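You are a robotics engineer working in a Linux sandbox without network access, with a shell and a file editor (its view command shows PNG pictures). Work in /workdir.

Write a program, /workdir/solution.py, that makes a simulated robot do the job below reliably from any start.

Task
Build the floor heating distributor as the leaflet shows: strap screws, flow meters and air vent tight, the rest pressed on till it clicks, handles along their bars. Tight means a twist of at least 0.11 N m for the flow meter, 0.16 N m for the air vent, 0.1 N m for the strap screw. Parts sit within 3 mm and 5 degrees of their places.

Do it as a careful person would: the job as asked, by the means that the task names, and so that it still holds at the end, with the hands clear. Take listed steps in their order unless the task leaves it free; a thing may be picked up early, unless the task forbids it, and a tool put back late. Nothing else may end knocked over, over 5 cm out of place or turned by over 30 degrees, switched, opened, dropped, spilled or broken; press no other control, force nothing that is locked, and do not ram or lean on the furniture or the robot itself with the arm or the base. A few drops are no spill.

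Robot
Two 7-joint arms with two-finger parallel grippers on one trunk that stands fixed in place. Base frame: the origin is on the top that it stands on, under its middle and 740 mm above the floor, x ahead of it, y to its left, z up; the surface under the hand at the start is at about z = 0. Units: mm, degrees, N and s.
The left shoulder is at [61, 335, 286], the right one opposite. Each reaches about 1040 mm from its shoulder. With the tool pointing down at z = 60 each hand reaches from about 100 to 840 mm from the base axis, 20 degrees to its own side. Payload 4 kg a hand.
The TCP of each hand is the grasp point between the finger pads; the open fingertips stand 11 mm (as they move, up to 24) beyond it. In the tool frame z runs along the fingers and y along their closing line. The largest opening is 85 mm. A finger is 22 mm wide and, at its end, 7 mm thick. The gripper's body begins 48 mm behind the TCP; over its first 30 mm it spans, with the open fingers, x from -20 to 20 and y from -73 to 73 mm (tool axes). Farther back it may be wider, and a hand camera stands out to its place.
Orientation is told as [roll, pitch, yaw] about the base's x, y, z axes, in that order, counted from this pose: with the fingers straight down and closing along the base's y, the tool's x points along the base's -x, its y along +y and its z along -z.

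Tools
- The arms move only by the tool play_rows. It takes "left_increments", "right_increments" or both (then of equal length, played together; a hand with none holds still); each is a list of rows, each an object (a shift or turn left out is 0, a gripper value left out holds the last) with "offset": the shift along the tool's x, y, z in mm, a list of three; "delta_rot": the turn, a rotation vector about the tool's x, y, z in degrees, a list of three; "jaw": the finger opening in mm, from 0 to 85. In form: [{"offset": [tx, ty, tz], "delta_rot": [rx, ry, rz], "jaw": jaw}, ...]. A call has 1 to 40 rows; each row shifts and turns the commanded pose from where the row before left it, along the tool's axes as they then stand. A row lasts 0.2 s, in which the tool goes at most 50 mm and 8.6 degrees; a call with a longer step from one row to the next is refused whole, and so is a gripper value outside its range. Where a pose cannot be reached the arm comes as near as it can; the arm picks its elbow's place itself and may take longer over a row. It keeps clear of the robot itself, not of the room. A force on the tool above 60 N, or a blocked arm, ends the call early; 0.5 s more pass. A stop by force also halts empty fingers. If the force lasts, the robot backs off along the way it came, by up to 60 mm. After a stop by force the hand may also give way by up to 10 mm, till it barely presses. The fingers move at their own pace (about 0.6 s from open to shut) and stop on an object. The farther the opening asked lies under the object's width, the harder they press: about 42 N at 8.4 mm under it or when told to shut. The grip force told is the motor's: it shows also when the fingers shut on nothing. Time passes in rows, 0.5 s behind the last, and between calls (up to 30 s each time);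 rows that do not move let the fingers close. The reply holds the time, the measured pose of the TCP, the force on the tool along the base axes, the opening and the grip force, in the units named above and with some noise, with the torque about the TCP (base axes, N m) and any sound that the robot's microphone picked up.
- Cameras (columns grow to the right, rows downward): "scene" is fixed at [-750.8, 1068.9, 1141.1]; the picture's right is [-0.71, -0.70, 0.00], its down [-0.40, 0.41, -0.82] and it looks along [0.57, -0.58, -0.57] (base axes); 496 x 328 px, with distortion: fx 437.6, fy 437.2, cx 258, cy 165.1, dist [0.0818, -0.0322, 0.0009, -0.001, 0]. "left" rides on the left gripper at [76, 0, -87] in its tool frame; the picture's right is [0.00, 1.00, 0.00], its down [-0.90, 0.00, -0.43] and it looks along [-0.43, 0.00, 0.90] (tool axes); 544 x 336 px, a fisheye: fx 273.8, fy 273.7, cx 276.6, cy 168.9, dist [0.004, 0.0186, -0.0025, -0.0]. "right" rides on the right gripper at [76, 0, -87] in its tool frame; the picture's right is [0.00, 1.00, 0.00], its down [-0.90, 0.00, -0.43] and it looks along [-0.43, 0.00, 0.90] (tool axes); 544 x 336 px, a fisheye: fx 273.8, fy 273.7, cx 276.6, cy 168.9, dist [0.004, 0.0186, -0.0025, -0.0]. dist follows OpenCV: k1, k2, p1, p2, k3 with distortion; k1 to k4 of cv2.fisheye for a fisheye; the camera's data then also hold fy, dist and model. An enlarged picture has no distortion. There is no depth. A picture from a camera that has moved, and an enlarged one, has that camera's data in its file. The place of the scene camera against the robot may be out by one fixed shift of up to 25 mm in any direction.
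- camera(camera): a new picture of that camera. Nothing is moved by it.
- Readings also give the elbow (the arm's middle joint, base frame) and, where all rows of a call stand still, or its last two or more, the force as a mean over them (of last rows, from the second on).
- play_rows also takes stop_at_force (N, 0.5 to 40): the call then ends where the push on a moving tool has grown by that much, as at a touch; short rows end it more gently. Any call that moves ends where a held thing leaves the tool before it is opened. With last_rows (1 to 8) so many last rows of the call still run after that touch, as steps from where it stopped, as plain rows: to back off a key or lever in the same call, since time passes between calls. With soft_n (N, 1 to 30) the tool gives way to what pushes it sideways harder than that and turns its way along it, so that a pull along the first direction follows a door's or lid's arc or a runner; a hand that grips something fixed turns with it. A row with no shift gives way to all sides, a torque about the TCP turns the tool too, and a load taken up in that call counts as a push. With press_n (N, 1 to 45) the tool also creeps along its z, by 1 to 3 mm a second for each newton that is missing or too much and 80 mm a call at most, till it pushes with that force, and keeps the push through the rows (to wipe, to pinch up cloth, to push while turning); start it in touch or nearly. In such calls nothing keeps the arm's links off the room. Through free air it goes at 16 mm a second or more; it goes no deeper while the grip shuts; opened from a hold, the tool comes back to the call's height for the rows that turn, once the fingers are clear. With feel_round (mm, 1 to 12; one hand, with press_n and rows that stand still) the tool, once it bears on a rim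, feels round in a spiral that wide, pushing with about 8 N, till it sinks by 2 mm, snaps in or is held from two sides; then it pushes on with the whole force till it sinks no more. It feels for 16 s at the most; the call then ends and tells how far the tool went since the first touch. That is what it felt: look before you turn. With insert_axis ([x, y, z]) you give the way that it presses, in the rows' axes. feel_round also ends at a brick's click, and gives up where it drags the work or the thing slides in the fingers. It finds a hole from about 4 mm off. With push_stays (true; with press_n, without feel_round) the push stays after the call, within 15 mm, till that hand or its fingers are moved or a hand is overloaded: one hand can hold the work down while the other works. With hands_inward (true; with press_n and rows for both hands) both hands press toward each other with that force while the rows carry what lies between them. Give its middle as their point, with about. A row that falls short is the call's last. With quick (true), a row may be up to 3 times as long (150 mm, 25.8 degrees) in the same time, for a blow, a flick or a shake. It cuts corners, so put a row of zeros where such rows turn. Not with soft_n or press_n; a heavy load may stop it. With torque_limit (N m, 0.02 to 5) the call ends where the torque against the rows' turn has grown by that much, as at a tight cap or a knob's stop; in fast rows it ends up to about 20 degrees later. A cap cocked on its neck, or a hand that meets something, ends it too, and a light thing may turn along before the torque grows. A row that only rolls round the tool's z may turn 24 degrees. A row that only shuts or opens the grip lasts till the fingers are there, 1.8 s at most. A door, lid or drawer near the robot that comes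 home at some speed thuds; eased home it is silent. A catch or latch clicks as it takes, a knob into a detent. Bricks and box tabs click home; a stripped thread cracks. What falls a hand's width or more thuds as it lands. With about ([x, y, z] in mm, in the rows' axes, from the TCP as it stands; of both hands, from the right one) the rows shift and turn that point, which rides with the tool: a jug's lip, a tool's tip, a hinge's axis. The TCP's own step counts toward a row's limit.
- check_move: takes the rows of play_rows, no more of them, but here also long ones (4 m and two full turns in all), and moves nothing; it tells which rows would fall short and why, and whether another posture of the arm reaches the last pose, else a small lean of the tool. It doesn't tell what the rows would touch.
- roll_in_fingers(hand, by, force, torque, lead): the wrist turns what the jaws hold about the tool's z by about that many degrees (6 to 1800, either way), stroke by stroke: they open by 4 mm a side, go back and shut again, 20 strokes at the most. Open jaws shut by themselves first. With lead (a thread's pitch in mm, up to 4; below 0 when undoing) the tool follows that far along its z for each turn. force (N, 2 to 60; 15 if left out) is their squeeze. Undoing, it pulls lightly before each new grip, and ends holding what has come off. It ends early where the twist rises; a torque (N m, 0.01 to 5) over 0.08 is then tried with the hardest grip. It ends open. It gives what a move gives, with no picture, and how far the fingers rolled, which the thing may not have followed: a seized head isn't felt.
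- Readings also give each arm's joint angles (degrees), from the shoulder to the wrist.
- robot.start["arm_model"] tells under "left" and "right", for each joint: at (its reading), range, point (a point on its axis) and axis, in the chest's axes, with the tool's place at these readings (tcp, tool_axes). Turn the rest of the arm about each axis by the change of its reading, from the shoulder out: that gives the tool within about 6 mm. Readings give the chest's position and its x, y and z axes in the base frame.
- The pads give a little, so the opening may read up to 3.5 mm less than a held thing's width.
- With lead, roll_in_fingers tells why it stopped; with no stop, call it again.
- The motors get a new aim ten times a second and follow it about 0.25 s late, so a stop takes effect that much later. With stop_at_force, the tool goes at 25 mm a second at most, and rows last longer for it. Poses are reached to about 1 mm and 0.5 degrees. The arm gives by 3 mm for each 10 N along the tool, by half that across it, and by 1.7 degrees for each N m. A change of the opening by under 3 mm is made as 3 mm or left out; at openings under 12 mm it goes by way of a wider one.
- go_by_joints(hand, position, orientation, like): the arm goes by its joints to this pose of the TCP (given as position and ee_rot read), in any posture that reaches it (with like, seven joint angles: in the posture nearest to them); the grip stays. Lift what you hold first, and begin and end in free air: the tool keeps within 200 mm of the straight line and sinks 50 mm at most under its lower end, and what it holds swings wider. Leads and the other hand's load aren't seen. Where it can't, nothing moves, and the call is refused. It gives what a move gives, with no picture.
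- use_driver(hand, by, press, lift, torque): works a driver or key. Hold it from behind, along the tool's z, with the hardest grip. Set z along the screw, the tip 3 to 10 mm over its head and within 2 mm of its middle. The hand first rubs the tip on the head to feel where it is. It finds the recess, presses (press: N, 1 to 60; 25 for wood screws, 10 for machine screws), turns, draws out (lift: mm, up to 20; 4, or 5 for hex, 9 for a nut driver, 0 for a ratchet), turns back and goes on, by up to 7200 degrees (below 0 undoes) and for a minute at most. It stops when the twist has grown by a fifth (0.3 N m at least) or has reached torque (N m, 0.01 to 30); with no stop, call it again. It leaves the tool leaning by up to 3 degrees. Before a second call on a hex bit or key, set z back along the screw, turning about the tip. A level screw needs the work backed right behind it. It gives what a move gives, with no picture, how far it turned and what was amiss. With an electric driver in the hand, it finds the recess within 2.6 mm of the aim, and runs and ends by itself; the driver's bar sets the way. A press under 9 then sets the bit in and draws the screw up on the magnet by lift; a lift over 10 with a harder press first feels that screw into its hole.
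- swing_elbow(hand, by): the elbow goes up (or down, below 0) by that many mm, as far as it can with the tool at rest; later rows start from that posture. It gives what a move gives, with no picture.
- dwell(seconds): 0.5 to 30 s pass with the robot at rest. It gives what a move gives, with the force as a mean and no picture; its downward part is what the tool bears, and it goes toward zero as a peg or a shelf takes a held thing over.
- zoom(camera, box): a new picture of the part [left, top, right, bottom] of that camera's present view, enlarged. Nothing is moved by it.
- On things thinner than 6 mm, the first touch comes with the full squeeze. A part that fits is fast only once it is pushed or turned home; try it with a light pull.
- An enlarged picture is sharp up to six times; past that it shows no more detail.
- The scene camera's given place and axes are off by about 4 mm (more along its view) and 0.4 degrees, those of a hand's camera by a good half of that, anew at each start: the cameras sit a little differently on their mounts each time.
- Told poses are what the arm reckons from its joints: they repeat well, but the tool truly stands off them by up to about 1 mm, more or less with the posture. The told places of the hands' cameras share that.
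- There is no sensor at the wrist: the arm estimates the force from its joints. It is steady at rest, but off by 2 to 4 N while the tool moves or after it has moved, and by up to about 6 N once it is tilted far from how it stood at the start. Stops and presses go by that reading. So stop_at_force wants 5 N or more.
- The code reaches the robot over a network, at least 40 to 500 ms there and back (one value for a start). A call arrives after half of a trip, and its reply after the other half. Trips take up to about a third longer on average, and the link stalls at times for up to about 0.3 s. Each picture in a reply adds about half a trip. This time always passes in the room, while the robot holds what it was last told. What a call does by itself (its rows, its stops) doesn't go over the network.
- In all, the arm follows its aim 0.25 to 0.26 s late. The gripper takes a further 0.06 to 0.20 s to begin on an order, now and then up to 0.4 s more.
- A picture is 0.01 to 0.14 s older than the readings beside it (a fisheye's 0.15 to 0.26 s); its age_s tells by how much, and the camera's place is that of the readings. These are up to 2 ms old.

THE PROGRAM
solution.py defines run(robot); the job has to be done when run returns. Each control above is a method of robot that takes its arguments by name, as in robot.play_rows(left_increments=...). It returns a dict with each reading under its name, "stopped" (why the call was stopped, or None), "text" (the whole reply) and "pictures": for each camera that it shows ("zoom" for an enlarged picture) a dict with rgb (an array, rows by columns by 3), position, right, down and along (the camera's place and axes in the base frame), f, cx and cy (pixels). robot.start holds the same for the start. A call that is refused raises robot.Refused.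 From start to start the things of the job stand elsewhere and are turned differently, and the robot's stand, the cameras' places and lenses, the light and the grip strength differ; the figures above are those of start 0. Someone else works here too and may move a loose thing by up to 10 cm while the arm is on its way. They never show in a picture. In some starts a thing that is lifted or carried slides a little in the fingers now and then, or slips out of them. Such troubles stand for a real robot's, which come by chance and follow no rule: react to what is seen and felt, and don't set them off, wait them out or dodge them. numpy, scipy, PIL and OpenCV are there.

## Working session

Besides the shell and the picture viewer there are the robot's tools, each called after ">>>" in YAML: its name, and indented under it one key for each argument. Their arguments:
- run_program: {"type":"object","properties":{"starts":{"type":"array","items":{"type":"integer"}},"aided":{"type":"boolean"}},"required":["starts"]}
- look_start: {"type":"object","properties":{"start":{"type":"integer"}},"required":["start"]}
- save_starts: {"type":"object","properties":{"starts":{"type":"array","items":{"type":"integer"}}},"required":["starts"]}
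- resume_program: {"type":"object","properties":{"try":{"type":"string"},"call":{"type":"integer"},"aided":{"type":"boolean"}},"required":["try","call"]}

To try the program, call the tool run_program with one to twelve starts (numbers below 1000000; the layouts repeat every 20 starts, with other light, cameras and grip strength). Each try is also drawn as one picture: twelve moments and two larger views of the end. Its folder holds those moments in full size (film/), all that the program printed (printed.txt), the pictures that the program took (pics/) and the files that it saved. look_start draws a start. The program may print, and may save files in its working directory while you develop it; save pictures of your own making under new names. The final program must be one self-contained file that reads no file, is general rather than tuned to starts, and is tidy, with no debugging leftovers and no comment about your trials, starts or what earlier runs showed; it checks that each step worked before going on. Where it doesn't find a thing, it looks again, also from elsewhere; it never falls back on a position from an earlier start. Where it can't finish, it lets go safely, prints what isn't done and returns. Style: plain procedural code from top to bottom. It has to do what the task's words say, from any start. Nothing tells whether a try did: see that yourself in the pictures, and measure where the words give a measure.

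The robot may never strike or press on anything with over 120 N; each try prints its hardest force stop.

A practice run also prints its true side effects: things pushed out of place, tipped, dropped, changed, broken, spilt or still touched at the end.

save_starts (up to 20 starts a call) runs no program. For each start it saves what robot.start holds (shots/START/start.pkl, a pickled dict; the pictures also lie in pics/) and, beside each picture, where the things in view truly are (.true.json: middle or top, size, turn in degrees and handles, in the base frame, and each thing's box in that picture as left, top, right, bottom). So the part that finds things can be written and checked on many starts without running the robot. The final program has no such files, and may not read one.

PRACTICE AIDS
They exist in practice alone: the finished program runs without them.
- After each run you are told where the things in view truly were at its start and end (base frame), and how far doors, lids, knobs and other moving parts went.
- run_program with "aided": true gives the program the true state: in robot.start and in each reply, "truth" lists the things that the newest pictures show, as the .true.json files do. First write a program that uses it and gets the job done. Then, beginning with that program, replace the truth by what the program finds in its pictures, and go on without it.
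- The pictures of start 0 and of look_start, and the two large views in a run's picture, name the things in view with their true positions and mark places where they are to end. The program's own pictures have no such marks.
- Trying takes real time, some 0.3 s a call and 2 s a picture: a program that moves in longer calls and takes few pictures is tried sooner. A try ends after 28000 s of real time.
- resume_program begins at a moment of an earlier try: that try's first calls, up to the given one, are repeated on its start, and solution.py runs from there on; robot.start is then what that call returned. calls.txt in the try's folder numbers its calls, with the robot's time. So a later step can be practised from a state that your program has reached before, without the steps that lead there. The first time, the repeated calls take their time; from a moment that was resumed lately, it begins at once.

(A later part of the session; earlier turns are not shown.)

View /workdir/tmp/a.png

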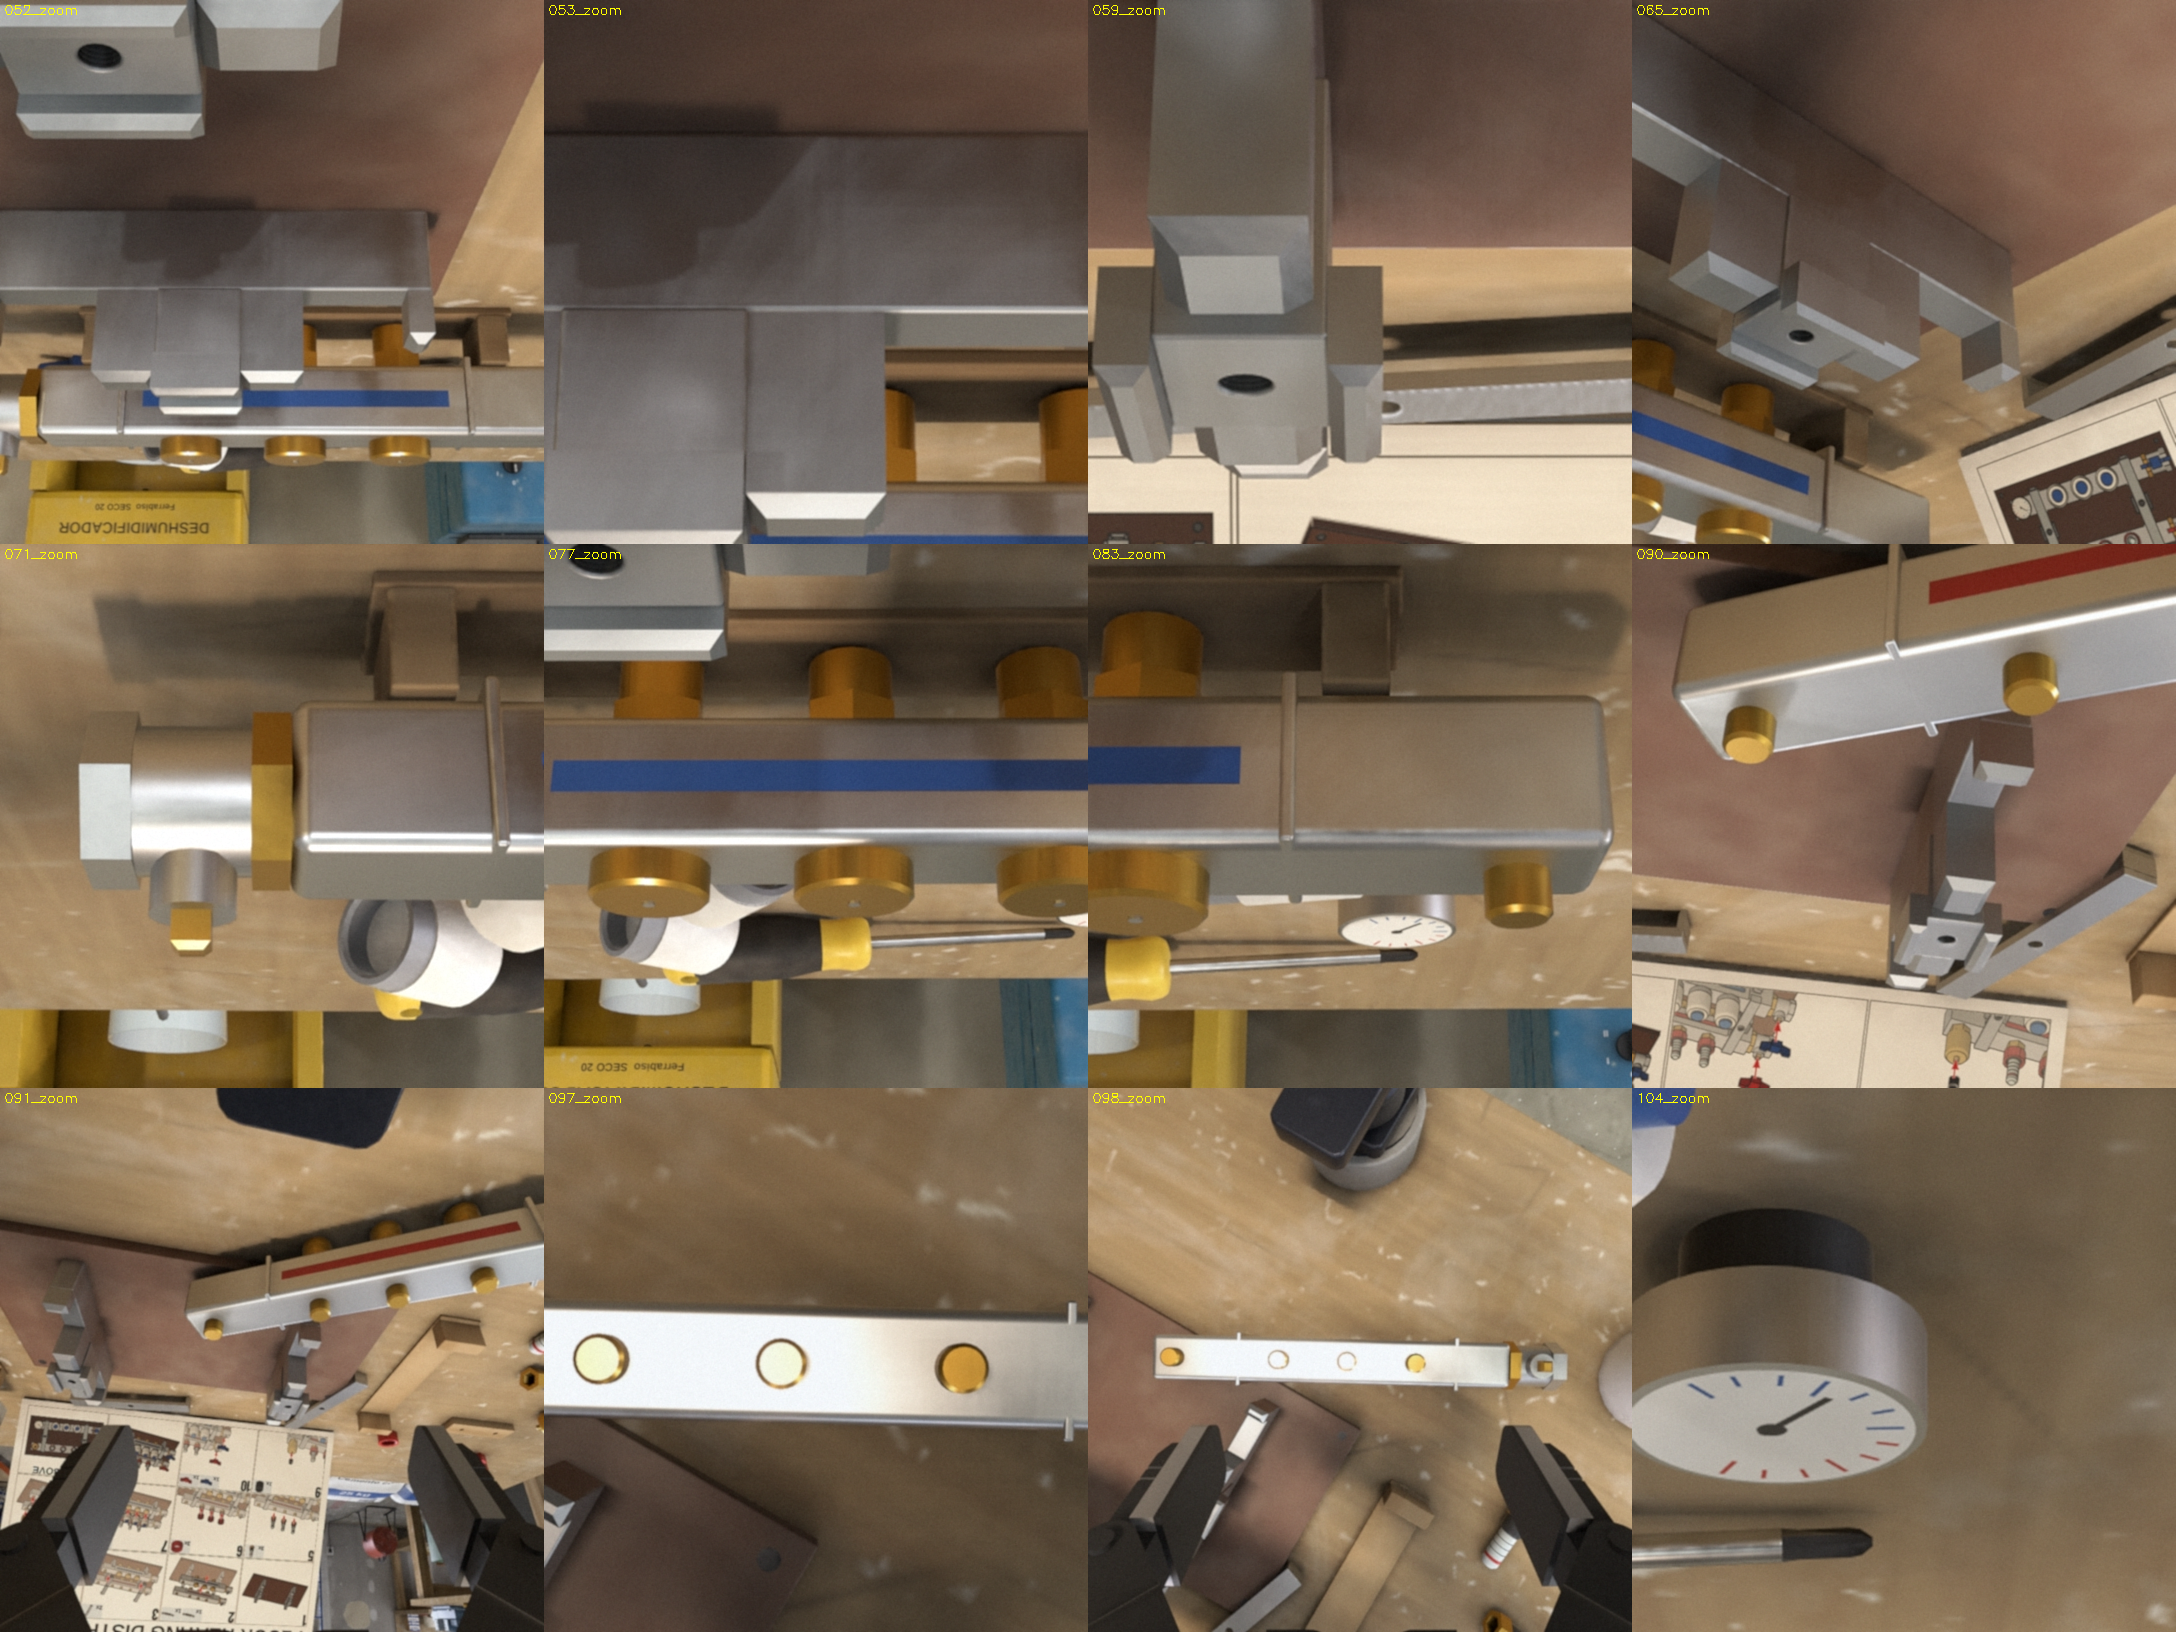

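View /workdir/tmp/b.png

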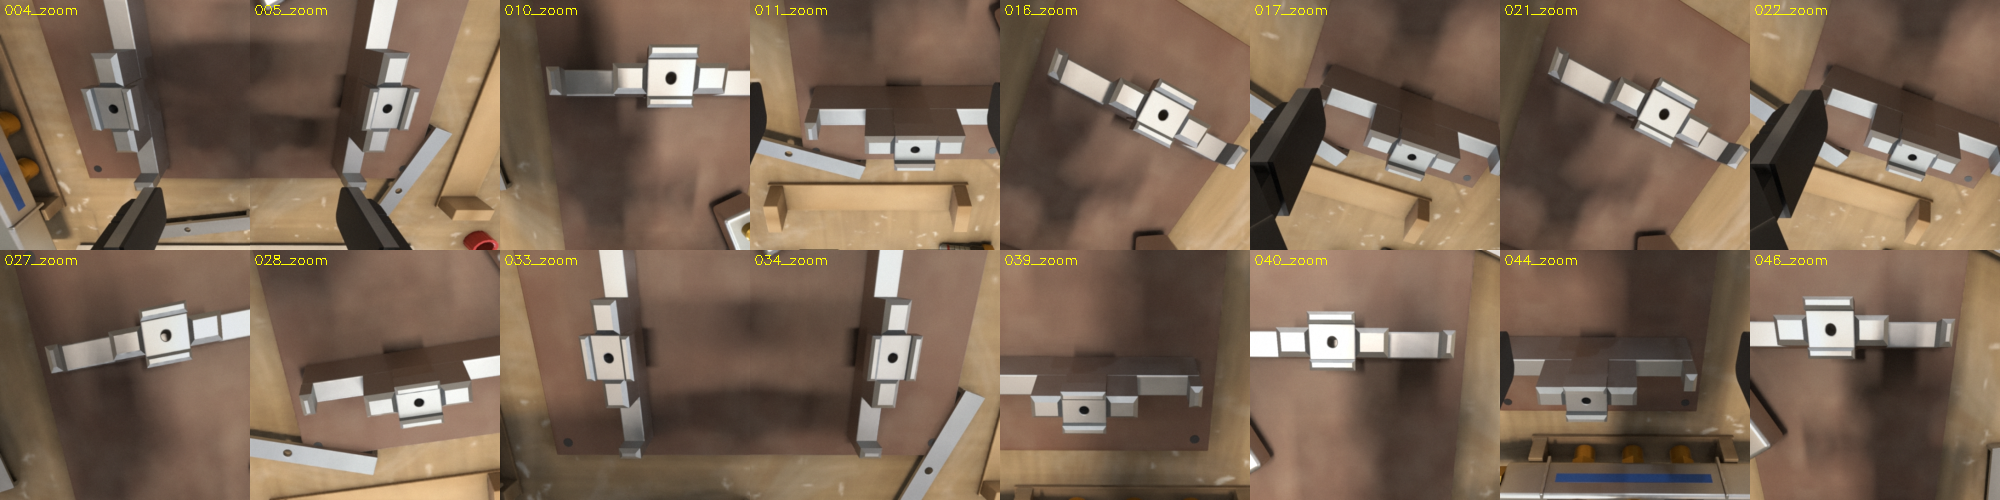

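```bash
cd /workdir; mkdir -p src; cat > src/a_geom.py <<'EOF'
import itertools

import cv2
import numpy as np
from scipy.spatial import ConvexHull
from scipy.spatial.transform import Rotation

X, Y, Z = np.eye(3)


# ---------------------------------------------------------------- poses (4 x 4 matrices, mm)

def unit(v):
    return v / np.maximum(np.linalg.norm(v, axis=-1, keepdims=True), 1e-9)


def shift(x=0.0, y=0.0, z=0.0):
    pose = np.eye(4)
    pose[:3, 3] = x, y, z
    return pose


def turn(axis, degrees):
    pose = np.eye(4)
    pose[:3, :3] = Rotation.from_rotvec(np.multiply(axis, degrees), degrees=True).as_matrix()
    return pose


def apply(pose, points):
    return np.asarray(points, float) @ pose[:3, :3].T + pose[:3, 3]


def inverse(pose):
    return np.linalg.inv(pose)


def rotvec(matrix):
    return Rotation.from_matrix(matrix[:3, :3]).as_rotvec(degrees=True)


def angle_between(a, b):
    return np.degrees(np.arccos(np.clip(unit(a) @ unit(b), -1, 1)))


def heading(v):
    return np.degrees(np.arctan2(v[1], v[0]))


def wrap(degrees, period=360):
    return (degrees + period / 2) % period - period / 2


# ---------------------------------------------------------------- shapes, as lists of convex pieces

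def piece(points, colour):
    """A convex piece: its corners, its planes, and its edges with the normals of the two faces."""
    points = np.asarray(points, float)
    hull = ConvexHull(points)
    edges = []
    for face, corners in enumerate(hull.simplices):
        for k, other in enumerate(hull.neighbors[face]):
            normals = hull.equations[[face, other], :3]
            if face < other and normals[0] @ normals[1] < 0.9999:
                edges.append([*points[np.delete(corners, k)], *normals])
    return {'corners': points[hull.vertices], 'planes': np.unique(hull.equations.round(5), axis=0),
            'edges': np.array(edges), 'colour': colour}


def box(xs, ys, zs, colour, bevel=None):
    """A box; a bevel (inset, rise) adds a narrowing top."""
    points = list(itertools.product(xs, ys, zs))
    if bevel:
        inset = np.array([bevel[0], -bevel[0]])
        points += itertools.product(np.sort(xs) + inset, np.sort(ys) + inset, [max(zs) + bevel[1]])
    return piece(points, colour)


def lathe(profile, colour, sides=24, at=np.eye(4)):
    """A body turned about z from (z, radius) pairs; six sides make a hexagon."""
    angles = np.arange(sides) * 2 * np.pi / sides
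    return piece(apply(at, [(r * np.cos(a), r * np.sin(a), z) for z, r in profile for a in angles]), colour)


def disc(radius, z, colour, at=np.eye(4)):
    return lathe([(z - 0.02, radius), (z + 0.02, radius)], colour, at=at)


def moved(shape, pose):
    return [piece(apply(pose, p['corners']), p['colour']) for p in shape]


def hidden(shape, points, eye):
    """Which of the points a shape hides from the eye (all in the shape's frame)."""
    rays = points - eye
    length = np.linalg.norm(rays, axis=1)
    out = np.zeros(len(points), bool)
    for p in shape:
        height = p['planes'][:, :3] @ eye + p['planes'][:, 3] + 0.01
        slope = rays @ p['planes'][:, :3].T
        cross = -height / np.where(np.abs(slope) < 1e-9, 1e-9, slope)
        enter = np.where(slope < 0, cross, 0).max(1)
        leave = np.where(slope >= 0, cross, 9).min(1)
        out |= (np.minimum(leave, 1) - enter) * length > (0.01 if len(p['planes']) and p['colour'] == 'hole' else 0.25)
    return out


def outline(shape, eye, spacing):
    """Points on the edges that the eye sees, with the edges' directions (in the shape's frame)."""
    a, b, n1, n2 = np.concatenate([p['edges'] for p in shape]).transpose(1, 0, 2)
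    view = unit(eye - (a + b) / 2)
    face1, face2 = (n1 * view).sum(1), (n2 * view).sum(1)
    crease = ((n1 * n2).sum(1) < 0.87) & (np.minimum(face1, face2) > 0.12)
    keep = crease | ((face1 > 0) != (face2 > 0))
    a, b = a[keep], b[keep]
    ends = np.r_[0, np.cumsum(np.linalg.norm(b - a, axis=1))]
    along = np.arange(spacing / 2, ends[-1], spacing)
    k = np.searchsorted(ends, along) - 1
    way = unit(b - a)[k]
    points = a[k] + way * (along - ends[k])[:, None]
    seen = ~hidden(shape, points, eye)
    return points[seen], way[seen]
EOF
cat > dev.py <<'EOF'
import json,glob,cv2,numpy as np,os,sys
def load(f):
    d=json.load(open(f[:-4]+'.json')); d['rgb']=cv2.imread(f)[:,:,::-1].copy()
    for k in ('position','right','down','along'): d[k]=np.array(d[k],float)
    d['file']=f
    return d
EOF
cat > t_cal.py <<'EOF'
from dev import *
from scipy.optimize import least_squares
from scipy.spatial.transform import Rotation as Rot
fs=sorted(glob.glob('runs/007_start0/pics/*zoom.png'))[:16]
obs=[]
def proj(p,P,c):
    A=np.array([p['right'],p['down'],p['along']])
    q=A@(P-p['position'])
    q=Rot.from_rotvec(c[3:],degrees=True).inv().apply(q-c[:3])
    return np.array([p['cx']+p['f']*q[0]/q[2],p['cy']+p['f']*q[1]/q[2]])
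for i,f in enumerate(fs):
    p=load(f); g=p['rgb'].mean(2)
    u=proj(p,np.array([346,[-120,40][i%2],68.]),np.zeros(6))
    x0,y0=int(u[0])-35,int(u[1])-35
    w=g[y0:y0+70,x0:x0+70]
    m=(w<0.5*np.percentile(w,80)).astype(np.uint8)
    n,l,st,ce=cv2.connectedComponentsWithStats(m)
    k=min([k for k in range(1,n) if st[k,4]>80],key=lambda k:np.hypot(*(ce[k]-35)))
    pts=np.argwhere(l==k)[:,::-1].astype(np.int32); h=cv2.convexHull(pts); M=cv2.moments(h)
    obs.append((p,i%2,np.array([M['m10']/M['m00'],M['m01']/M['m00']])+[x0,y0]))
    print(f,p['position'],p['f'],u,obs[-1][2],st[k,4])
def res(x): return np.concatenate([(proj(p,x[6+3*k:9+3*k],x[:6])-u)/p['f']*200 for p,k,u in obs]+[x[:3]/30,x[3:6]/3])
r=least_squares(res,np.r_[np.zeros(6),346,-120,68,346,40,68],loss='soft_l1',f_scale=0.3)
print(r.x.round(2)); print(r.fun.round(2))
EOF
python3 t_cal.py
```

```text
runs/007_start0/pics/004_zoom.png [269.6 -39.4 236.8] 556.7 [308.6579475  304.46571044] [313.67390518 295.51682953] 749
runs/007_start0/pics/005_zoom.png [269.6 -39.4 236.8] 557.2 [235.08914908 304.17257601] [224.01962332 300.72495791] 2436
runs/007_start0/pics/010_zoom.png [ 345.7 -115.1  236.7] 516.6 [272.54119051 214.47872042] [271.76668933 226.67828403] 3005
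runs/007_start0/pics/011_zoom.png [ 345.7 -115.1  236.7] 704.2 [272.49987342 279.73092765] [278.42630879 269.16636441] 2836
runs/007_start0/pics/016_zoom.png [ 374.7 -109.3  236.9] 505.6 [251.32126901 246.54465668] [266.62037037 261.08892383] 839
runs/007_start0/pics/017_zoom.png [ 374.7 -109.3  236.9] 685.2 [288.35277938 274.06556542] [296.22522205 265.78213046] 2898
runs/007_start0/pics/021_zoom.png [ 373.1 -109.3  238. ] 509.6 [252.56234186 244.40938089] [268.21924935 259.37643999] 834
runs/007_start0/pics/022_zoom.png [ 373.1 -109.3  238. ] 687.6 [288.99984294 274.15451921] [296.78826972 266.04616855] 2843
runs/007_start0/pics/027_zoom.png [ 332.4 -114.6  346.5] 855.5 [275.56091783 246.3687968 ] [276.45079683 258.1150117 ] 3063
runs/007_start0/pics/028_zoom.png [ 332.3 -114.6  346.5] 1085.5 [269.68927339 296.51851712] [270.76620881 283.32728506] 2125
runs/007_start0/pics/033_zoom.png [270.2 -39.8 346.4] 910.9 [291.05946856 313.48473239] [302.36995443 311.30810547] 2734
runs/007_start0/pics/034_zoom.png [270.2 -39.8 346.4] 912.3 [252.6165044  313.00087813] [241.74060784 312.55575491] 2660Traceback (most recent call last):
  File "/workdir/t_cal.py", line 18, in <module>
    k=min([k for k in range(1,n) if st[k,4]>80],key=lambda k:np.hypot(*(ce[k]-35)))
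ValueError: min() iterable argument is empty
```

```bash
cd /workdir; sed -i 's/\[-120,40\]\[i%2\],68./[-115.5,35.5][i%2],68./; s/np.percentile(w,80)/np.percentile(w,85)*0.8/; s/if st\[k,4\]>80\]/if 80<st[k,4]<1200]/' t_cal.py; python3 t_cal.py | cut -c1-150
```

```text
Traceback (most recent call last):
  File "/workdir/t_cal.py", line 18, in <module>
    k=min([k for k in range(1,n) if 80<st[k,4]<1200],key=lambda k:np.hypot(*(ce[k]-35)))
ValueError: min() iterable argument is empty
```

```bash
cd /workdir; python3 - <<'EOF'
import re
s=open('t_cal.py').read()
s=s.replace("m=(w<0.5*np.percentile(w,85)*0.8).astype(np.uint8)","m=(w<0.35*np.percentile(w,95)).astype(np.uint8)")
s=s.replace("    k=min([k","    if not [k for k in range(1,n) if 80<st[k,4]<1200]: print('skip',f,st[:,4]); continue\n    k=min([k")
open('t_cal.py','w').write(s)
EOF
python3 t_cal.py | cut -c1-150; python3 - <<'EOF'
import sys; sys.path.insert(0,'/workdir')
from dev import *
p=load('/workdir/runs/007_start0/pics/004_zoom.png'); print(p['rgb'].shape,{k:v for k,v in p.items() if k!='rgb'})
EOF
```

```text
runs/007_start0/pics/004_zoom.png [269.6 -39.4 236.8] 556.7 [322.17069608 304.48303617] [349.01743265 289.28684628] 525
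skip runs/007_start0/pics/005_zoom.png [1609 3291]
runs/007_start0/pics/010_zoom.png [ 345.7 -115.1  236.7] 516.6 [272.57756172 231.64152467] [248.36148148 236.23313131] 1081
skip runs/007_start0/pics/011_zoom.png [1432 3468]
runs/007_start0/pics/016_zoom.png [ 374.7 -109.3  236.9] 505.6 [244.22788337 261.29597809] [263.35370823 257.83618582] 210
runs/007_start0/pics/017_zoom.png [ 374.7 -109.3  236.9] 685.2 [293.2959488  263.78580837] [324.75075075 277.98198198] 83
runs/007_start0/pics/021_zoom.png [ 373.1 -109.3  238. ] 509.6 [245.51170634 259.23644348] [266.8626087 255.9315942] 251
runs/007_start0/pics/022_zoom.png [ 373.1 -109.3  238. ] 687.6 [293.90641533 263.83857786] [314.82118758 232.50944669] 265
skip runs/007_start0/pics/027_zoom.png [2537   69 2288    1    1    1    1    1    1]
skip runs/007_start0/pics/028_zoom.png [ 949 3951]
runs/007_start0/pics/033_zoom.png [270.2 -39.8 346.4] 910.9 [305.49856051 313.52672131] [291.14508393 315.88908873] 405
skip runs/007_start0/pics/034_zoom.png [1689 3210    1]
skip runs/007_start0/pics/039_zoom.png [4900]
skip runs/007_start0/pics/040_zoom.png [4865   33    1    1]
skip runs/007_start0/pics/044_zoom.png [4900]
runs/007_start0/pics/046_zoom.png [344.9  35.3 237.8] 520.2 [270.99061872 234.01996175] [296.55831038 236.94306703] 594
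[-1.0390e+01 -8.5610e+01 -4.2800e+00 -6.4800e+00  1.7000e-01  2.6000e-01
  3.4638e+02 -1.6453e+02 -7.4840e+01  3.4926e+02  8.2990e+01 -6.4270e+01]
[-5.00e-02  1.80e-01  1.64e+01 -2.89e+00 -1.40e-01 -3.00e-02 -3.30e+00
 -1.24e+01 -1.60e-01  2.00e-01  2.90e-01  1.33e+00  2.20e-01  3.00e-02
 -6.00e-02  1.00e-02 -3.50e-01 -2.85e+00 -1.40e-01 -2.16e+00  6.00e-02
  9.00e-02]
(544, 544, 3) {'position': array([269.6, -39.4, 236.8]), 'right': array([-8.0e-04,  1.0e+00, -1.3e-03]), 'down': array([0.9027, 0.0013, 0.4303]), 'along': array([ 4.303e-01, -9.000e-04, -9.027e-01]), 'f': 556.7, 'cx': 550.3, 'cy': 315.8, 'age_s': 0.18, 'file': '/workdir/runs/007_start0/pics/004_zoom.png'}
```

```bash
cd /workdir; sed -i 's/np.array(\[346,\[-115.5,35.5\]\[i%2\],68.\])/np.array([321,[-131,51][i%2],68.])/; s/346,-120,68,346,40,68/321,-131,68,321,51,68/' t_cal.py; python3 t_cal.py | cut -c1-150
```

```text
runs/007_start0/pics/004_zoom.png [269.6 -39.4 236.8] 556.7 [258.76760128 231.75736508] [246.44093567 236.61754386] 307
runs/007_start0/pics/005_zoom.png [269.6 -39.4 236.8] 557.2 [285.07396504 231.45875704] [298.58702633 236.17212588] 279
runs/007_start0/pics/010_zoom.png [ 345.7 -115.1  236.7] 516.6 [361.20729934 170.57769564] [371.70252926 169.54964137] 469
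runs/007_start0/pics/011_zoom.png [ 345.7 -115.1  236.7] 704.2 [351.2252038  306.25133324] [359.01714286 325.29714286] 192
runs/007_start0/pics/016_zoom.png [ 374.7 -109.3  236.9] 505.6 [341.32424041 246.81490306] [354.71721507 250.0977587 ] 371
runs/007_start0/pics/017_zoom.png [ 374.7 -109.3  236.9] 685.2 [348.59919348 322.24292828] [351.70096463 341.58413719] 174
runs/007_start0/pics/021_zoom.png [ 373.1 -109.3  238. ] 509.6 [342.85497809 244.65134727] [356.7845356  248.20273456] 374
runs/007_start0/pics/022_zoom.png [ 373.1 -109.3  238. ] 687.6 [349.43766295 322.50880703] [352.872579   342.12538226] 180
runs/007_start0/pics/027_zoom.png [ 332.4 -114.6  346.5] 855.5 [354.42220297 187.49108613] [362.25184017 183.88696109] 259
runs/007_start0/pics/028_zoom.png [ 332.3 -114.6  346.5] 1085.5 [358.96098201 316.36954402] [367.40755467 331.80583168] 273
runs/007_start0/pics/033_zoom.png [270.2 -39.8 346.4] 910.9 [244.49024111 231.62276851] [236.29836066 234.99453552] 326
runs/007_start0/pics/034_zoom.png [270.2 -39.8 346.4] 912.3 [299.62787235 231.31326513] [310.35055556 234.48277778] 323
runs/007_start0/pics/039_zoom.png [343.8  36.7 346.1] 1087.5 [187.60592885 329.32291347] [182.91035857 348.09229748] 270
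runs/007_start0/pics/040_zoom.png [343.8  36.7 346.1] 856.1 [184.00807172 197.61496667] [177.28185127 199.39105564] 309
runs/007_start0/pics/044_zoom.png [344.9  35.3 237.8] 707.2 [192.62331196 306.18206922] [187.20144535 327.55555556] 199
runs/007_start0/pics/046_zoom.png [344.9  35.3 237.8] 520.2 [182.87543878 172.88272552] [175.31601232 172.89838337] 459
[-1.3000e-01 -1.1900e+00 -5.3000e-01  3.0000e-02 -6.0000e-02 -8.0000e-02
  3.1952e+02 -1.3225e+02  7.3920e+01  3.1931e+02  5.1860e+01  7.3530e+01]
[ 0.02  0.09 -0.22  0.04 -0.11 -0.27 -0.04 -0.01  0.29  0.14  0.14  0.11
  0.02 -0.    0.02  0.01 -0.16  0.45  0.16  0.09 -0.1  -0.02 -0.05 -0.03
 -0.02 -0.06  0.25 -0.16 -0.04 -0.22 -0.03 -0.03 -0.   -0.04 -0.02  0.01
 -0.02 -0.03]
```

```bash
cd /workdir; cat >> dev.py <<'EOF'
from scipy.spatial.transform import Rotation as Rot
CAL0=np.array([-0.13,-1.19,-0.53,0.03,-0.06,-0.08])
def proj(p,P,c=np.zeros(6)):
    A=np.array([p['right'],p['down'],p['along']])
    q=(np.atleast_2d(P)-p['position'])@A.T
    q=Rot.from_rotvec(c[3:],degrees=True).inv().apply(q-c[:3])
    return np.c_[p['cx']+p['f']*q[:,0]/q[:,2],p['cy']+p['f']*q[:,1]/q[:,2]]
def ortho(f,O,U,V,ur,vr,s,c=CAL0,step=10,gain=1.3):
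    p=load(f); O,U,V=map(np.array,(O,U,V))
    us=np.arange(ur[0],ur[1],1/s); vs=np.arange(vr[1],vr[0],-1/s)
    uu,vv=np.meshgrid(us,vs); P=O+uu.reshape(-1,1)*U+vv.reshape(-1,1)*V
    uv=proj(p,P,c).reshape(*uu.shape,2).astype(np.float32)
    im=cv2.remap(p['rgb'][:,:,::-1].copy(),uv[...,0],uv[...,1],cv2.INTER_CUBIC)
    im=np.clip(im*gain,0,255).astype(np.uint8); ov=im.copy()
    for u in range(int(np.ceil(ur[0]/step))*step,int(ur[1]),step):
        x=int(round((u-ur[0])*s)); cv2.line(ov,(x,0),(x,im.shape[0]),(0,255,0),1); cv2.putText(im,str(u),(x+1,10),0,0.35,(0,255,255),1)
    for v in range(int(np.ceil(vr[0]/step))*step,int(vr[1]),step):
        y=int(round((vr[1]-v)*s)); cv2.line(ov,(0,y),(im.shape[1],y),(0,255,0),1); cv2.putText(im,str(v),(1,y-1),0,0.35,(0,255,255),1)
    return cv2.addWeighted(im,0.75,ov,0.25,0)
def sheet(rows,out):
    R=[]
    for r in rows:
        H=max(i.shape[0] for i in r); R.append(np.hstack([np.pad(i,((0,H-i.shape[0]),(0,4),(0,0))) for i in r]))
    W=max(r.shape[1] for r in R); cv2.imwrite(out,np.vstack([np.pad(r,((0,4),(0,W-r.shape[1]),(0,0))) for r in R]))
EOF
python3 - <<'EOF'
from dev import *
a='runs/007_start0/pics/'; b='runs/005_start0/pics/'
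X,Y,Z=np.eye(3)
sheet([[ortho(a+'052_zoom.png',[319.4,-125,0],X,Z,(-40,85),(0,90),7),ortho(b+'005_zoom.png',[319.4,-132.2,74],X,Y,(-55,85),(-25,25),7)],
[ortho(a+'071_zoom.png',[346,-259,0],X,Z,(-165,-50),(0,85),6),ortho(a+'077_zoom.png',[346,-259,0],X,Z,(-70,70),(0,85),5),ortho(a+'083_zoom.png',[346,-259,0],X,Z,(60,165),(0,85),5)],
[ortho(b+'030_zoom.png',[346,-275,62],X,Y,(-165,0),(-25,25),6),ortho(b+'036_zoom.png',[346,-275,62],X,Y,(0,165),(-25,25),6)],
],'tmp/a.png')
EOF
```

```text
(no output)
```

View /workdir/tmp/a.png

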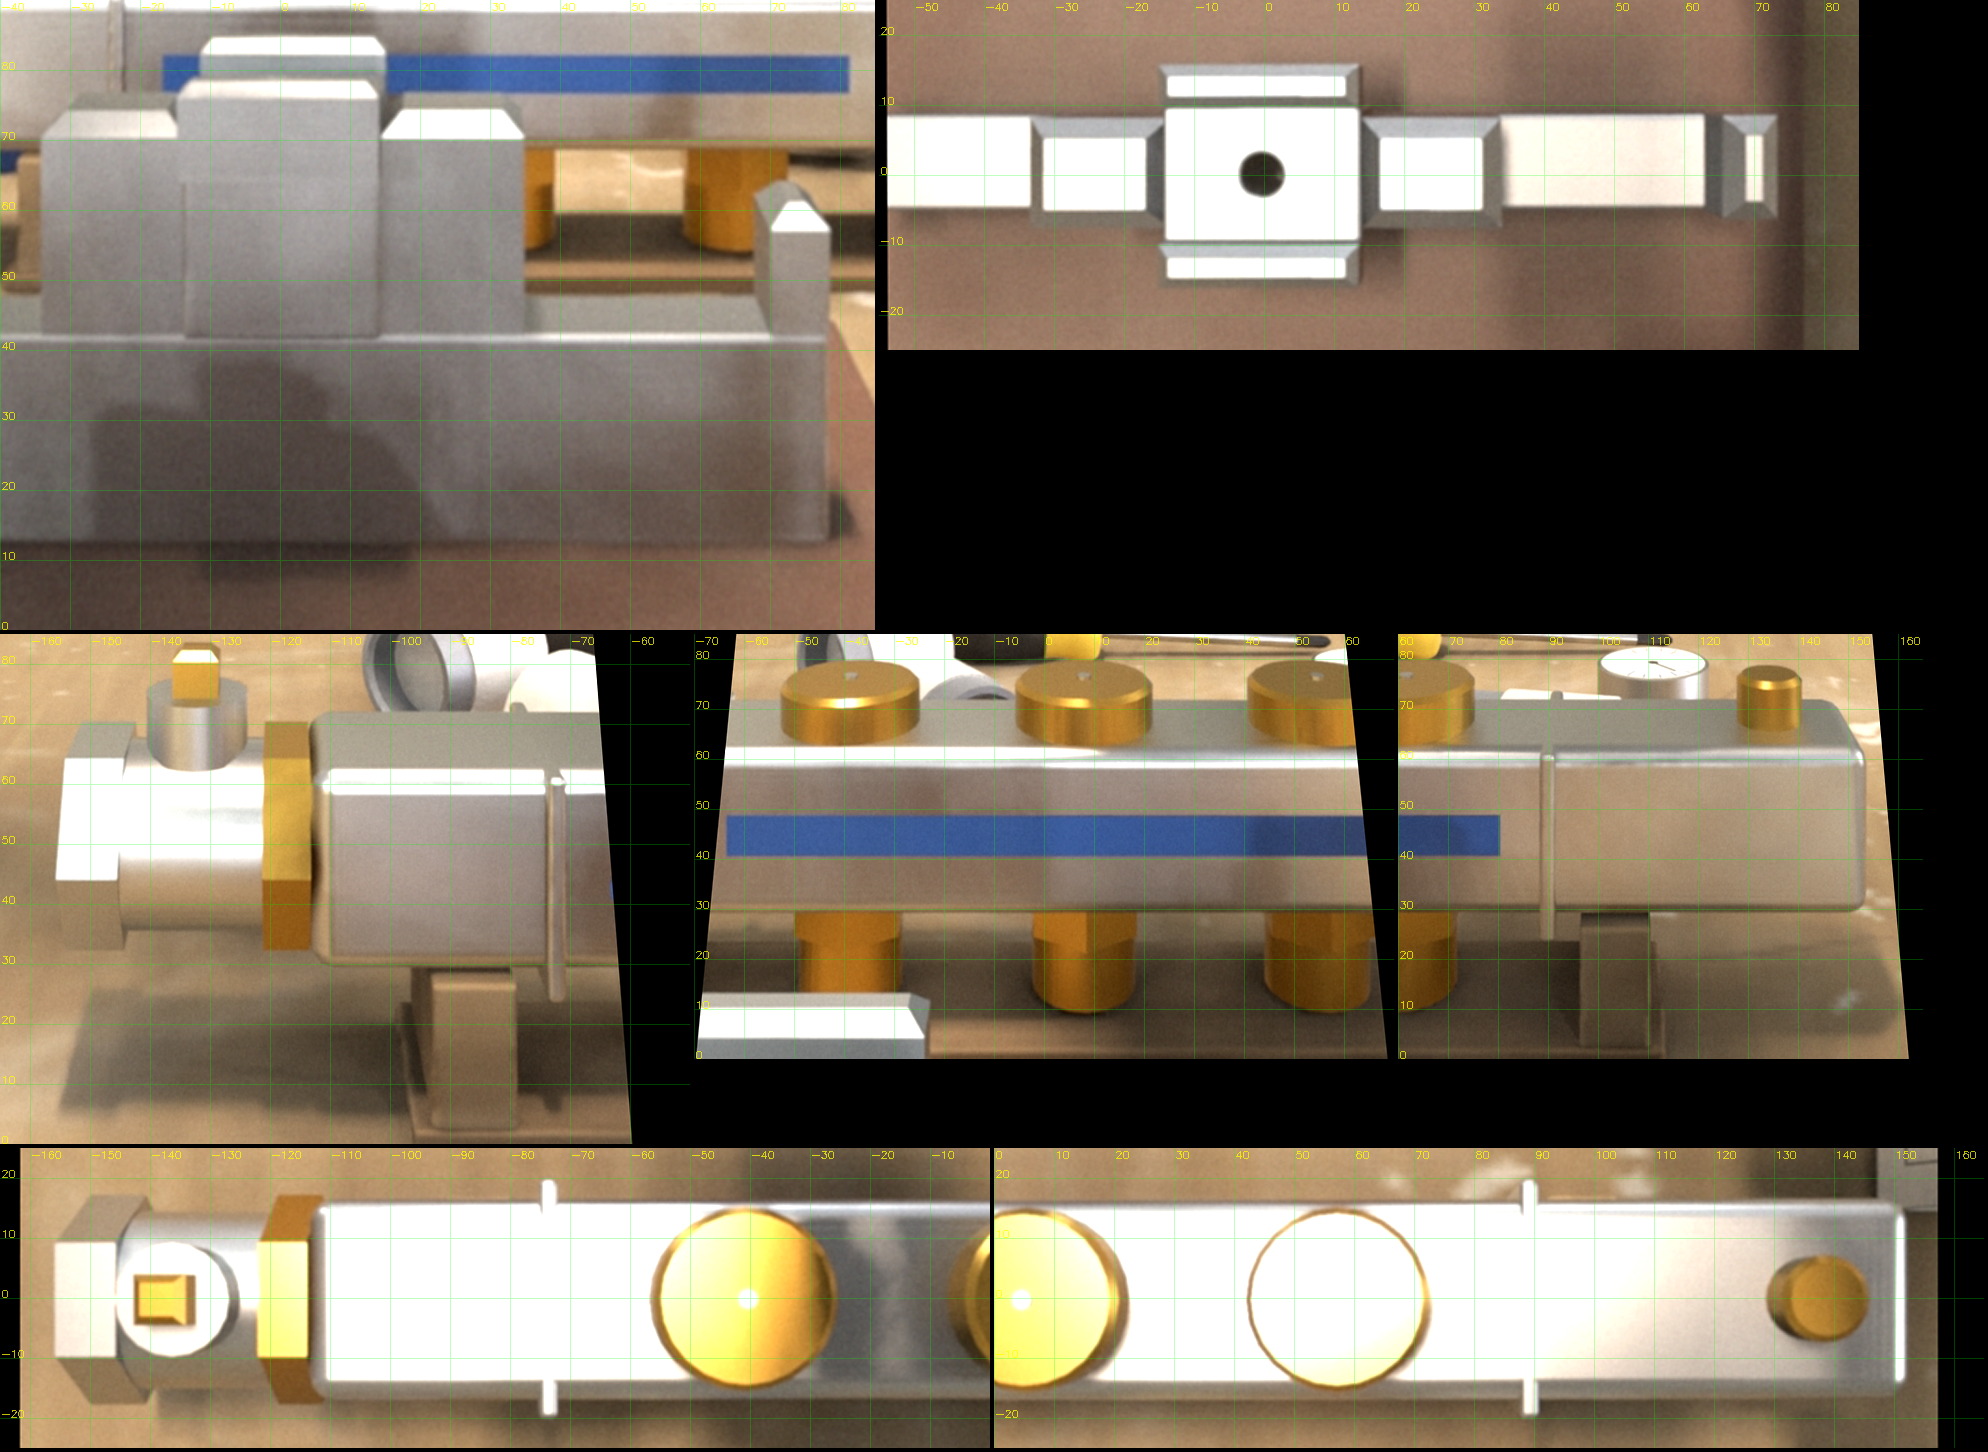

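```bash
cd /workdir; cat > src/b_fit.py <<'EOF'


# ---------------------------------------------------------------- pictures and fitting shapes to them

def project(view, points):
    """Pixels of base-frame points in an enlarged picture."""
    q = apply(inverse(view['pose']), points)
    return view['centre'] + view['f'] * q[..., :2] / np.maximum(q[..., 2:], 1.0)


def on_plane(view, pixels, z):
    """Where the rays through these pixels meet the level z."""
    rays = np.c_[(np.atleast_2d(pixels) - view['centre']) / view['f'], np.ones(len(np.atleast_2d(pixels)))]
    rays = rays @ view['pose'][:3, :3].T
    eye = view['pose'][:3, 3]
    return eye + rays * ((z - eye[2]) / np.minimum(rays[:, 2], -0.05))[:, None]


def sample(image, pixels, outside=0):
    """The image's values at pixels of any array shape."""
    flat = pixels.reshape(-1, 2).astype(np.float32)
    rows = -(-len(flat) // 4096) or 1
    grid = np.resize(flat, (rows, 4096, 2)) if len(flat) else np.zeros((1, 4096, 2), np.float32)
    values = cv2.remap(image, grid, None, cv2.INTER_LINEAR, borderValue=(outside,) * 4)
    return values.reshape(-1, *image.shape[2:])[:len(flat)].reshape(pixels.shape[:-1] + image.shape[2:])


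def gradients(rgb):
    """Gradients of the logarithms of brightness and of two colour ratios; colour counts more than shade."""
    r, g, b = np.log(cv2.GaussianBlur(rgb.astype(np.float32), (0, 0), 1.1) + 14).transpose(2, 0, 1)
    planes = np.dstack([(r + g + b) / 3, 1.8 * (r - g), 1.8 * (g - b)])
    return [cv2.Sobel(planes, -1, dx, 1 - dx, scale=0.125) for dx in (1, 0)]


def edge_search(view, shape, pose, reach, count):
    """For points on the shape's outline: the picture's strongest edges across it, within reach (mm)."""
    eye = apply(inverse(pose), view['pose'][:3, 3])
    corners = np.concatenate([p['corners'] for p in shape])
    scale = view['f'] / np.linalg.norm(corners.mean(0) - eye)
    points, way = outline(shape, eye, max(2.5 / scale, np.ptp(corners, axis=0).sum() * 4 / count))
    points, way = apply(pose, points), way @ pose[:3, :3].T
    pixels = project(view, points)
    tangent = project(view, points + 0.1 * way) - pixels
    free = (sample(view['free'], pixels) > 0.99) & (np.linalg.norm(tangent, axis=1) > 0.02 * scale)
    share = free.mean() if len(free) else 0.0
    points, pixels, tangent = points[free], pixels[free], unit(tangent[free])
    normal = tangent[:, ::-1] * [1, -1]
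    steps = np.arange(-int(reach * scale) - 3, int(reach * scale) + 4)
    line = pixels[:, None] + steps[:, None] * normal[:, None]
    gx, gy = (sample(g, line) for g in view['gradients'])
    across = np.linalg.norm(gx * normal[:, None, :1] + gy * normal[:, None, 1:], axis=2)
    along = np.linalg.norm(gx * tangent[:, None, :1] + gy * tangent[:, None, 1:], axis=2)
    before, here, after = across[:, :-2], across[:, 1:-1], across[:, 2:]
    power = np.maximum(here - 1.5 * along[:, 1:-1], 0) * (here >= before) * (here > after)
    offset = steps[1:-1] + 0.5 * (before - after) / np.minimum(before - 2 * here + after, -1e-6)
    best = np.argsort(-power, axis=1)[:, :5]
    power, offset = np.take_along_axis(power, best, 1), np.take_along_axis(offset, best, 1)
    return {'points': points, 'pixels': pixels, 'normal': normal, 'scale': scale, 'share': share,
            'offset': np.clip(offset, steps[0], steps[-1]), 'strength': power ** 2 / (power ** 2 + 0.035 ** 2)}


def twisted(frame, twist):
    """The base-frame motion that shifts by twist[:3] and turns by twist[3:] (degrees) in this frame."""
    return frame @ shift(*twist[:3]) @ turn(twist[3:], 1) @ inverse(frame)


def solve_edges(found, slopes, reach, stiffness):
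    """The change of the unknowns that lays most outline points on edges, sought with a narrowing window."""
    offset = np.concatenate([f['offset'] / f['scale'] for f in found])
    strength = np.concatenate([f['strength'] for f in found])
    pixel = np.concatenate([np.full(len(f['offset']), 1 / f['scale']) for f in found])
    slopes = np.concatenate(slopes)
    change = np.zeros(slopes.shape[1])
    for width in reach * np.geomspace(0.6, 0.15, 9):
        miss = offset - (slopes @ change)[:, None]
        pull = strength * np.exp(-0.5 * (miss / np.maximum(width, 0.8 * pixel)[:, None]) ** 2)
        pull /= pull.sum(1, keepdims=True) + 0.25
        normal_matrix = slopes.T @ (slopes * pull.sum(1)[:, None]) + np.diag(stiffness)
        change += np.linalg.solve(normal_matrix, slopes.T @ (pull * miss).sum(1) - stiffness * change)
    return change


def edge_slopes(view, found, motions):
    """How far (mm) each small motion carries the outline points across their edges."""
    return np.stack([((project(view, apply(m, found['points'])) - found['pixels']) * found['normal']).sum(1)
                     for m in motions], axis=1) / found['scale']


def edge_score(found):
    """The share of outline points that lie on an edge."""
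    hits = [(f['strength'] * (np.abs(f['offset']) < max(1.6, 0.45 * f['scale']))).max(1, initial=0) for f in found]
    return np.concatenate(hits).sum() / max(sum(map(len, hits)), 20)


def fit(views, shape, pose, free, reaches=(4, 2, 1), axes=np.eye(4), count=400):
    """Moves a shape till its outline lies on the views' edges; returns its pose and the score.

    free lists what may change: 0 to 2 are shifts along, 3 to 5 turns about the given axes."""
    for reach in reaches:
        frame = shift(*apply(pose, np.concatenate([p['corners'] for p in shape]).mean(0)))
        frame[:3, :3] = axes[:3, :3]
        motions = [twisted(frame, 0.1 * np.eye(6)[k]) for k in free]
        found = [edge_search(view, shape, pose, reach, count) for view in views]
        slopes = [10 * edge_slopes(view, f, motions) for view, f in zip(views, found)]
        twist = np.zeros(6)
        twist[list(free)] = solve_edges(found, slopes, reach, np.where(np.array(free) < 3, 0.3, 0.02))
        pose = twisted(frame, twist) @ pose
    return pose, edge_score([edge_search(view, shape, pose, 0.6, count) for view in views])
EOF
cat > dv.py <<'EOF'
from dev import *
exec(open('/workdir/src/a_geom.py').read()); exec(open('/workdir/src/b_fit.py').read())
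def view_of(f,c=np.zeros(6)):
    p=load(f); T=np.eye(4); T[:3,:3]=Rot.from_matrix(np.array([p['right'],p['down'],p['along']]).T).as_matrix(); T[:3,3]=p['position']
    fr=np.zeros(p['rgb'].shape[:2],np.float32); fr[3:-3,3:-3]=1
    return dict(pose=T@shift(*c[:3])@turn(c[3:],1),f=p['f'],centre=np.array([p['cx'],p['cy']]),rgb=p['rgb'],gradients=gradients(p['rgb']),free=fr,file=f)
def overlay(view,items,s=1,gain=1.2):
    im=cv2.resize(np.clip(view['rgb'][:,:,::-1]*gain,0,255).astype(np.uint8),None,fx=s,fy=s)
    for shape,pose in items:
        eye=apply(inverse(pose),view['pose'][:3,3]); sc=view['f']/np.linalg.norm(eye)
        P,_=outline(shape,eye,3/sc/s)
        for u in project(view,apply(pose,P)):
            x,y=((u+0.5)*s-0.5).round().astype(int)
            if 0<=x<im.shape[1] and 0<=y<im.shape[0]: im[y,x]=(0,255,0)
    return im
def fit_shape(fn,params,freep,groups,reaches=(2,1.2,0.8,0.6),count=900,vshift=True):
    """groups: list of [views, pose, free dofs]; each view also gets a small image shift"""
    params=dict(params)
    for reach in reaches:
        shape=fn(**params); alts=[fn(**{**params,k:params[k]+0.1}) for k in freep]
        found=[];slopes=[]; nv=sum(len(g[0]) for g in groups); nd=sum(len(g[2]) for g in groups)
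        n=len(freep)+nd+2*nv; o=len(freep); vi=len(freep)+nd; info=[]
        for g in groups:
            views,pose,free=g; frame=shift(*pose[:3,3])
            for v in views:
                f=edge_search(v,shape,pose,reach,count); J=np.zeros((len(f['points']),n))
                eye=apply(inverse(pose),v['pose'][:3,3])
                L=apply(inverse(pose),f['points'])
                # attach each point to its nearest model edge
                E=np.concatenate([p['edges'] for p in shape]); a,b=E[:,0],E[:,1]
                t=np.clip(((L[:,None]-a)*(b-a)).sum(2)/((b-a)**2).sum(1),0,1); d=np.linalg.norm(L[:,None]-a-t[...,None]*(b-a),axis=2); k=d.argmin(1); t=t[np.arange(len(k)),k][:,None]
                pid=np.concatenate([[i]*len(p['edges']) for i,p in enumerate(shape)])
                for j,alt in enumerate(alts):
                    def mv(Q):
                        D=np.zeros_like(Q)
                        for i in set(pid[k]):
                            m=pid[k]==i; C=alt[i]['corners']; D[m]=C[np.linalg.norm(Q[m][:,None]-C,axis=2).argmin(1)]-Q[m]
                        return D
                    dL=mv(a[k])*(1-t)+mv(b[k])*t
                    J[:,j]=((project(v,apply(pose,L+dL))-f['pixels'])*f['normal']).sum(1)/f['scale']*10
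                if free: J[:,o:o+len(free)]=10*edge_slopes(v,f,[twisted(frame,0.1*np.eye(6)[k]) for k in free])
                J[:,vi:vi+2]=f['normal']; info.append((v,vi,f['scale'])); vi+=2
                found.append(f);slopes.append(J)
            o+=len(free)
        x=solve_edges(found,slopes,reach,np.r_[np.full(len(freep)+nd,0.3),np.full(2*nv,15. if vshift else 1e5)])
        for j,k in enumerate(freep): params[k]+=x[j]
        o=len(freep)
        for g in groups:
            tw=np.zeros(6); tw[list(g[2])]=x[o:o+len(g[2])]; o+=len(g[2]); g[1]=twisted(shift(*g[1][:3,3]),tw)@g[1]
        for v,i,sc in info: v['centre']=v['centre']+x[i:i+2]*sc
    print({k:round(float(v),2) for k,v in params.items()}, 'score',[round(edge_score([f]),2) for f in found])
    for g in groups: print(g[1][:3,3].round(2),rotvec(g[1]).round(2))
    return params
EOF
cat > t_shape1.py <<'EOF'
from dv import *
a='runs/007_start0/pics/'; b='runs/005_start0/pics/'
def plate(S=92,zp=12,zb=42,xe=78,w=7,x1=14.5,x2=34.5,z1=70,bi=2.5,br=4,x3=69.5,z3=57,cx=14,cw=9.6,zc=74,g0=10,g1=15,zg=76,gi=1.3,gr=3,zg0=64,hr=3.2,px=90,py=140):
    sh=[box((-px,px),(-py,py),(0,zp),'plate')]
    for y in (-S,S):
        sh+=[box((-xe,xe),(y-w,y+w),(zp,zb),'steel'),box((-cx,cx),(y-cw,y+cw),(zb,zc),'steel'),disc(hr,zc,'black',shift(0,y,0))]
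        for s in (-1,1):
            sh+=[box((s*x1,s*x2),(y-w,y+w),(zb,z1),'steel',(bi,br)),box((s*x3,s*xe),(y-w,y+w),(zb,z3),'steel',(bi,br)),box((-cx,cx),(y+s*g0,y+s*g1),(zg0,zg),'steel',(gi,gr))]
    return sh
import inspect
P={k:float(v.default) for k,v in inspect.signature(plate).parameters.items()}
fs=sorted(glob.glob(a+'*zoom.png'))[:20]+[b+'005_zoom.png',b+'011_zoom.png',b+'018_zoom.png',b+'024_zoom.png',a+'091_zoom.png',a+'098_zoom.png']
vs=[view_of(f,CAL0) for f in fs]
g=[vs,shift(319.4,-40.2,0),(0,1,5)]
P['px']=98;P['py']=155
P=fit_shape(plate,P,list(P),[g],reaches=(1.5,1.2,0.8,0.6))
sheet([[overlay(vs[i],[(plate(**P),g[1])]) for i in r] for r in ((16,17,18,19),(20,23,24,25))],'tmp/a.png')
EOF
time python3 t_shape1.py
```

```text
{'S': 91.82, 'zp': 11.15, 'zb': 41.18, 'xe': 77.91, 'w': 7.96, 'x1': 13.91, 'x2': 34.3, 'z1': 69.75, 'bi': 2.81, 'br': 3.33, 'x3': 69.62, 'z3': 56.48, 'cx': 13.96, 'cw': 9.33, 'zc': 74.23, 'g0': 9.6, 'g1': 15.61, 'zg': 77.46, 'gi': 1.67, 'gr': 2.09, 'zg0': 65.99, 'hr': 2.89, 'px': 94.76, 'py': 154.54} score [np.float64(0.55), np.float64(0.54), np.float64(0.55), np.float64(0.61), np.float64(0.57), np.float64(0.49), np.float64(0.57), np.float64(0.5), np.float64(0.6), np.float64(0.57), np.float64(0.53), np.float64(0.58), np.float64(0.57), np.float64(0.69), np.float64(0.57), np.float64(0.62), np.float64(0.59), np.float64(0.65), np.float64(0.67), np.float64(0.6), np.float64(0.62), np.float64(0.62), np.float64(0.64), np.float64(0.6), np.float64(0.41), np.float64(0.29)]
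[319.55 -40.31   0.  ] [0.   0.   0.07]
real	0m7.592s
user	0m8.167s
sys	0m0.358s
```

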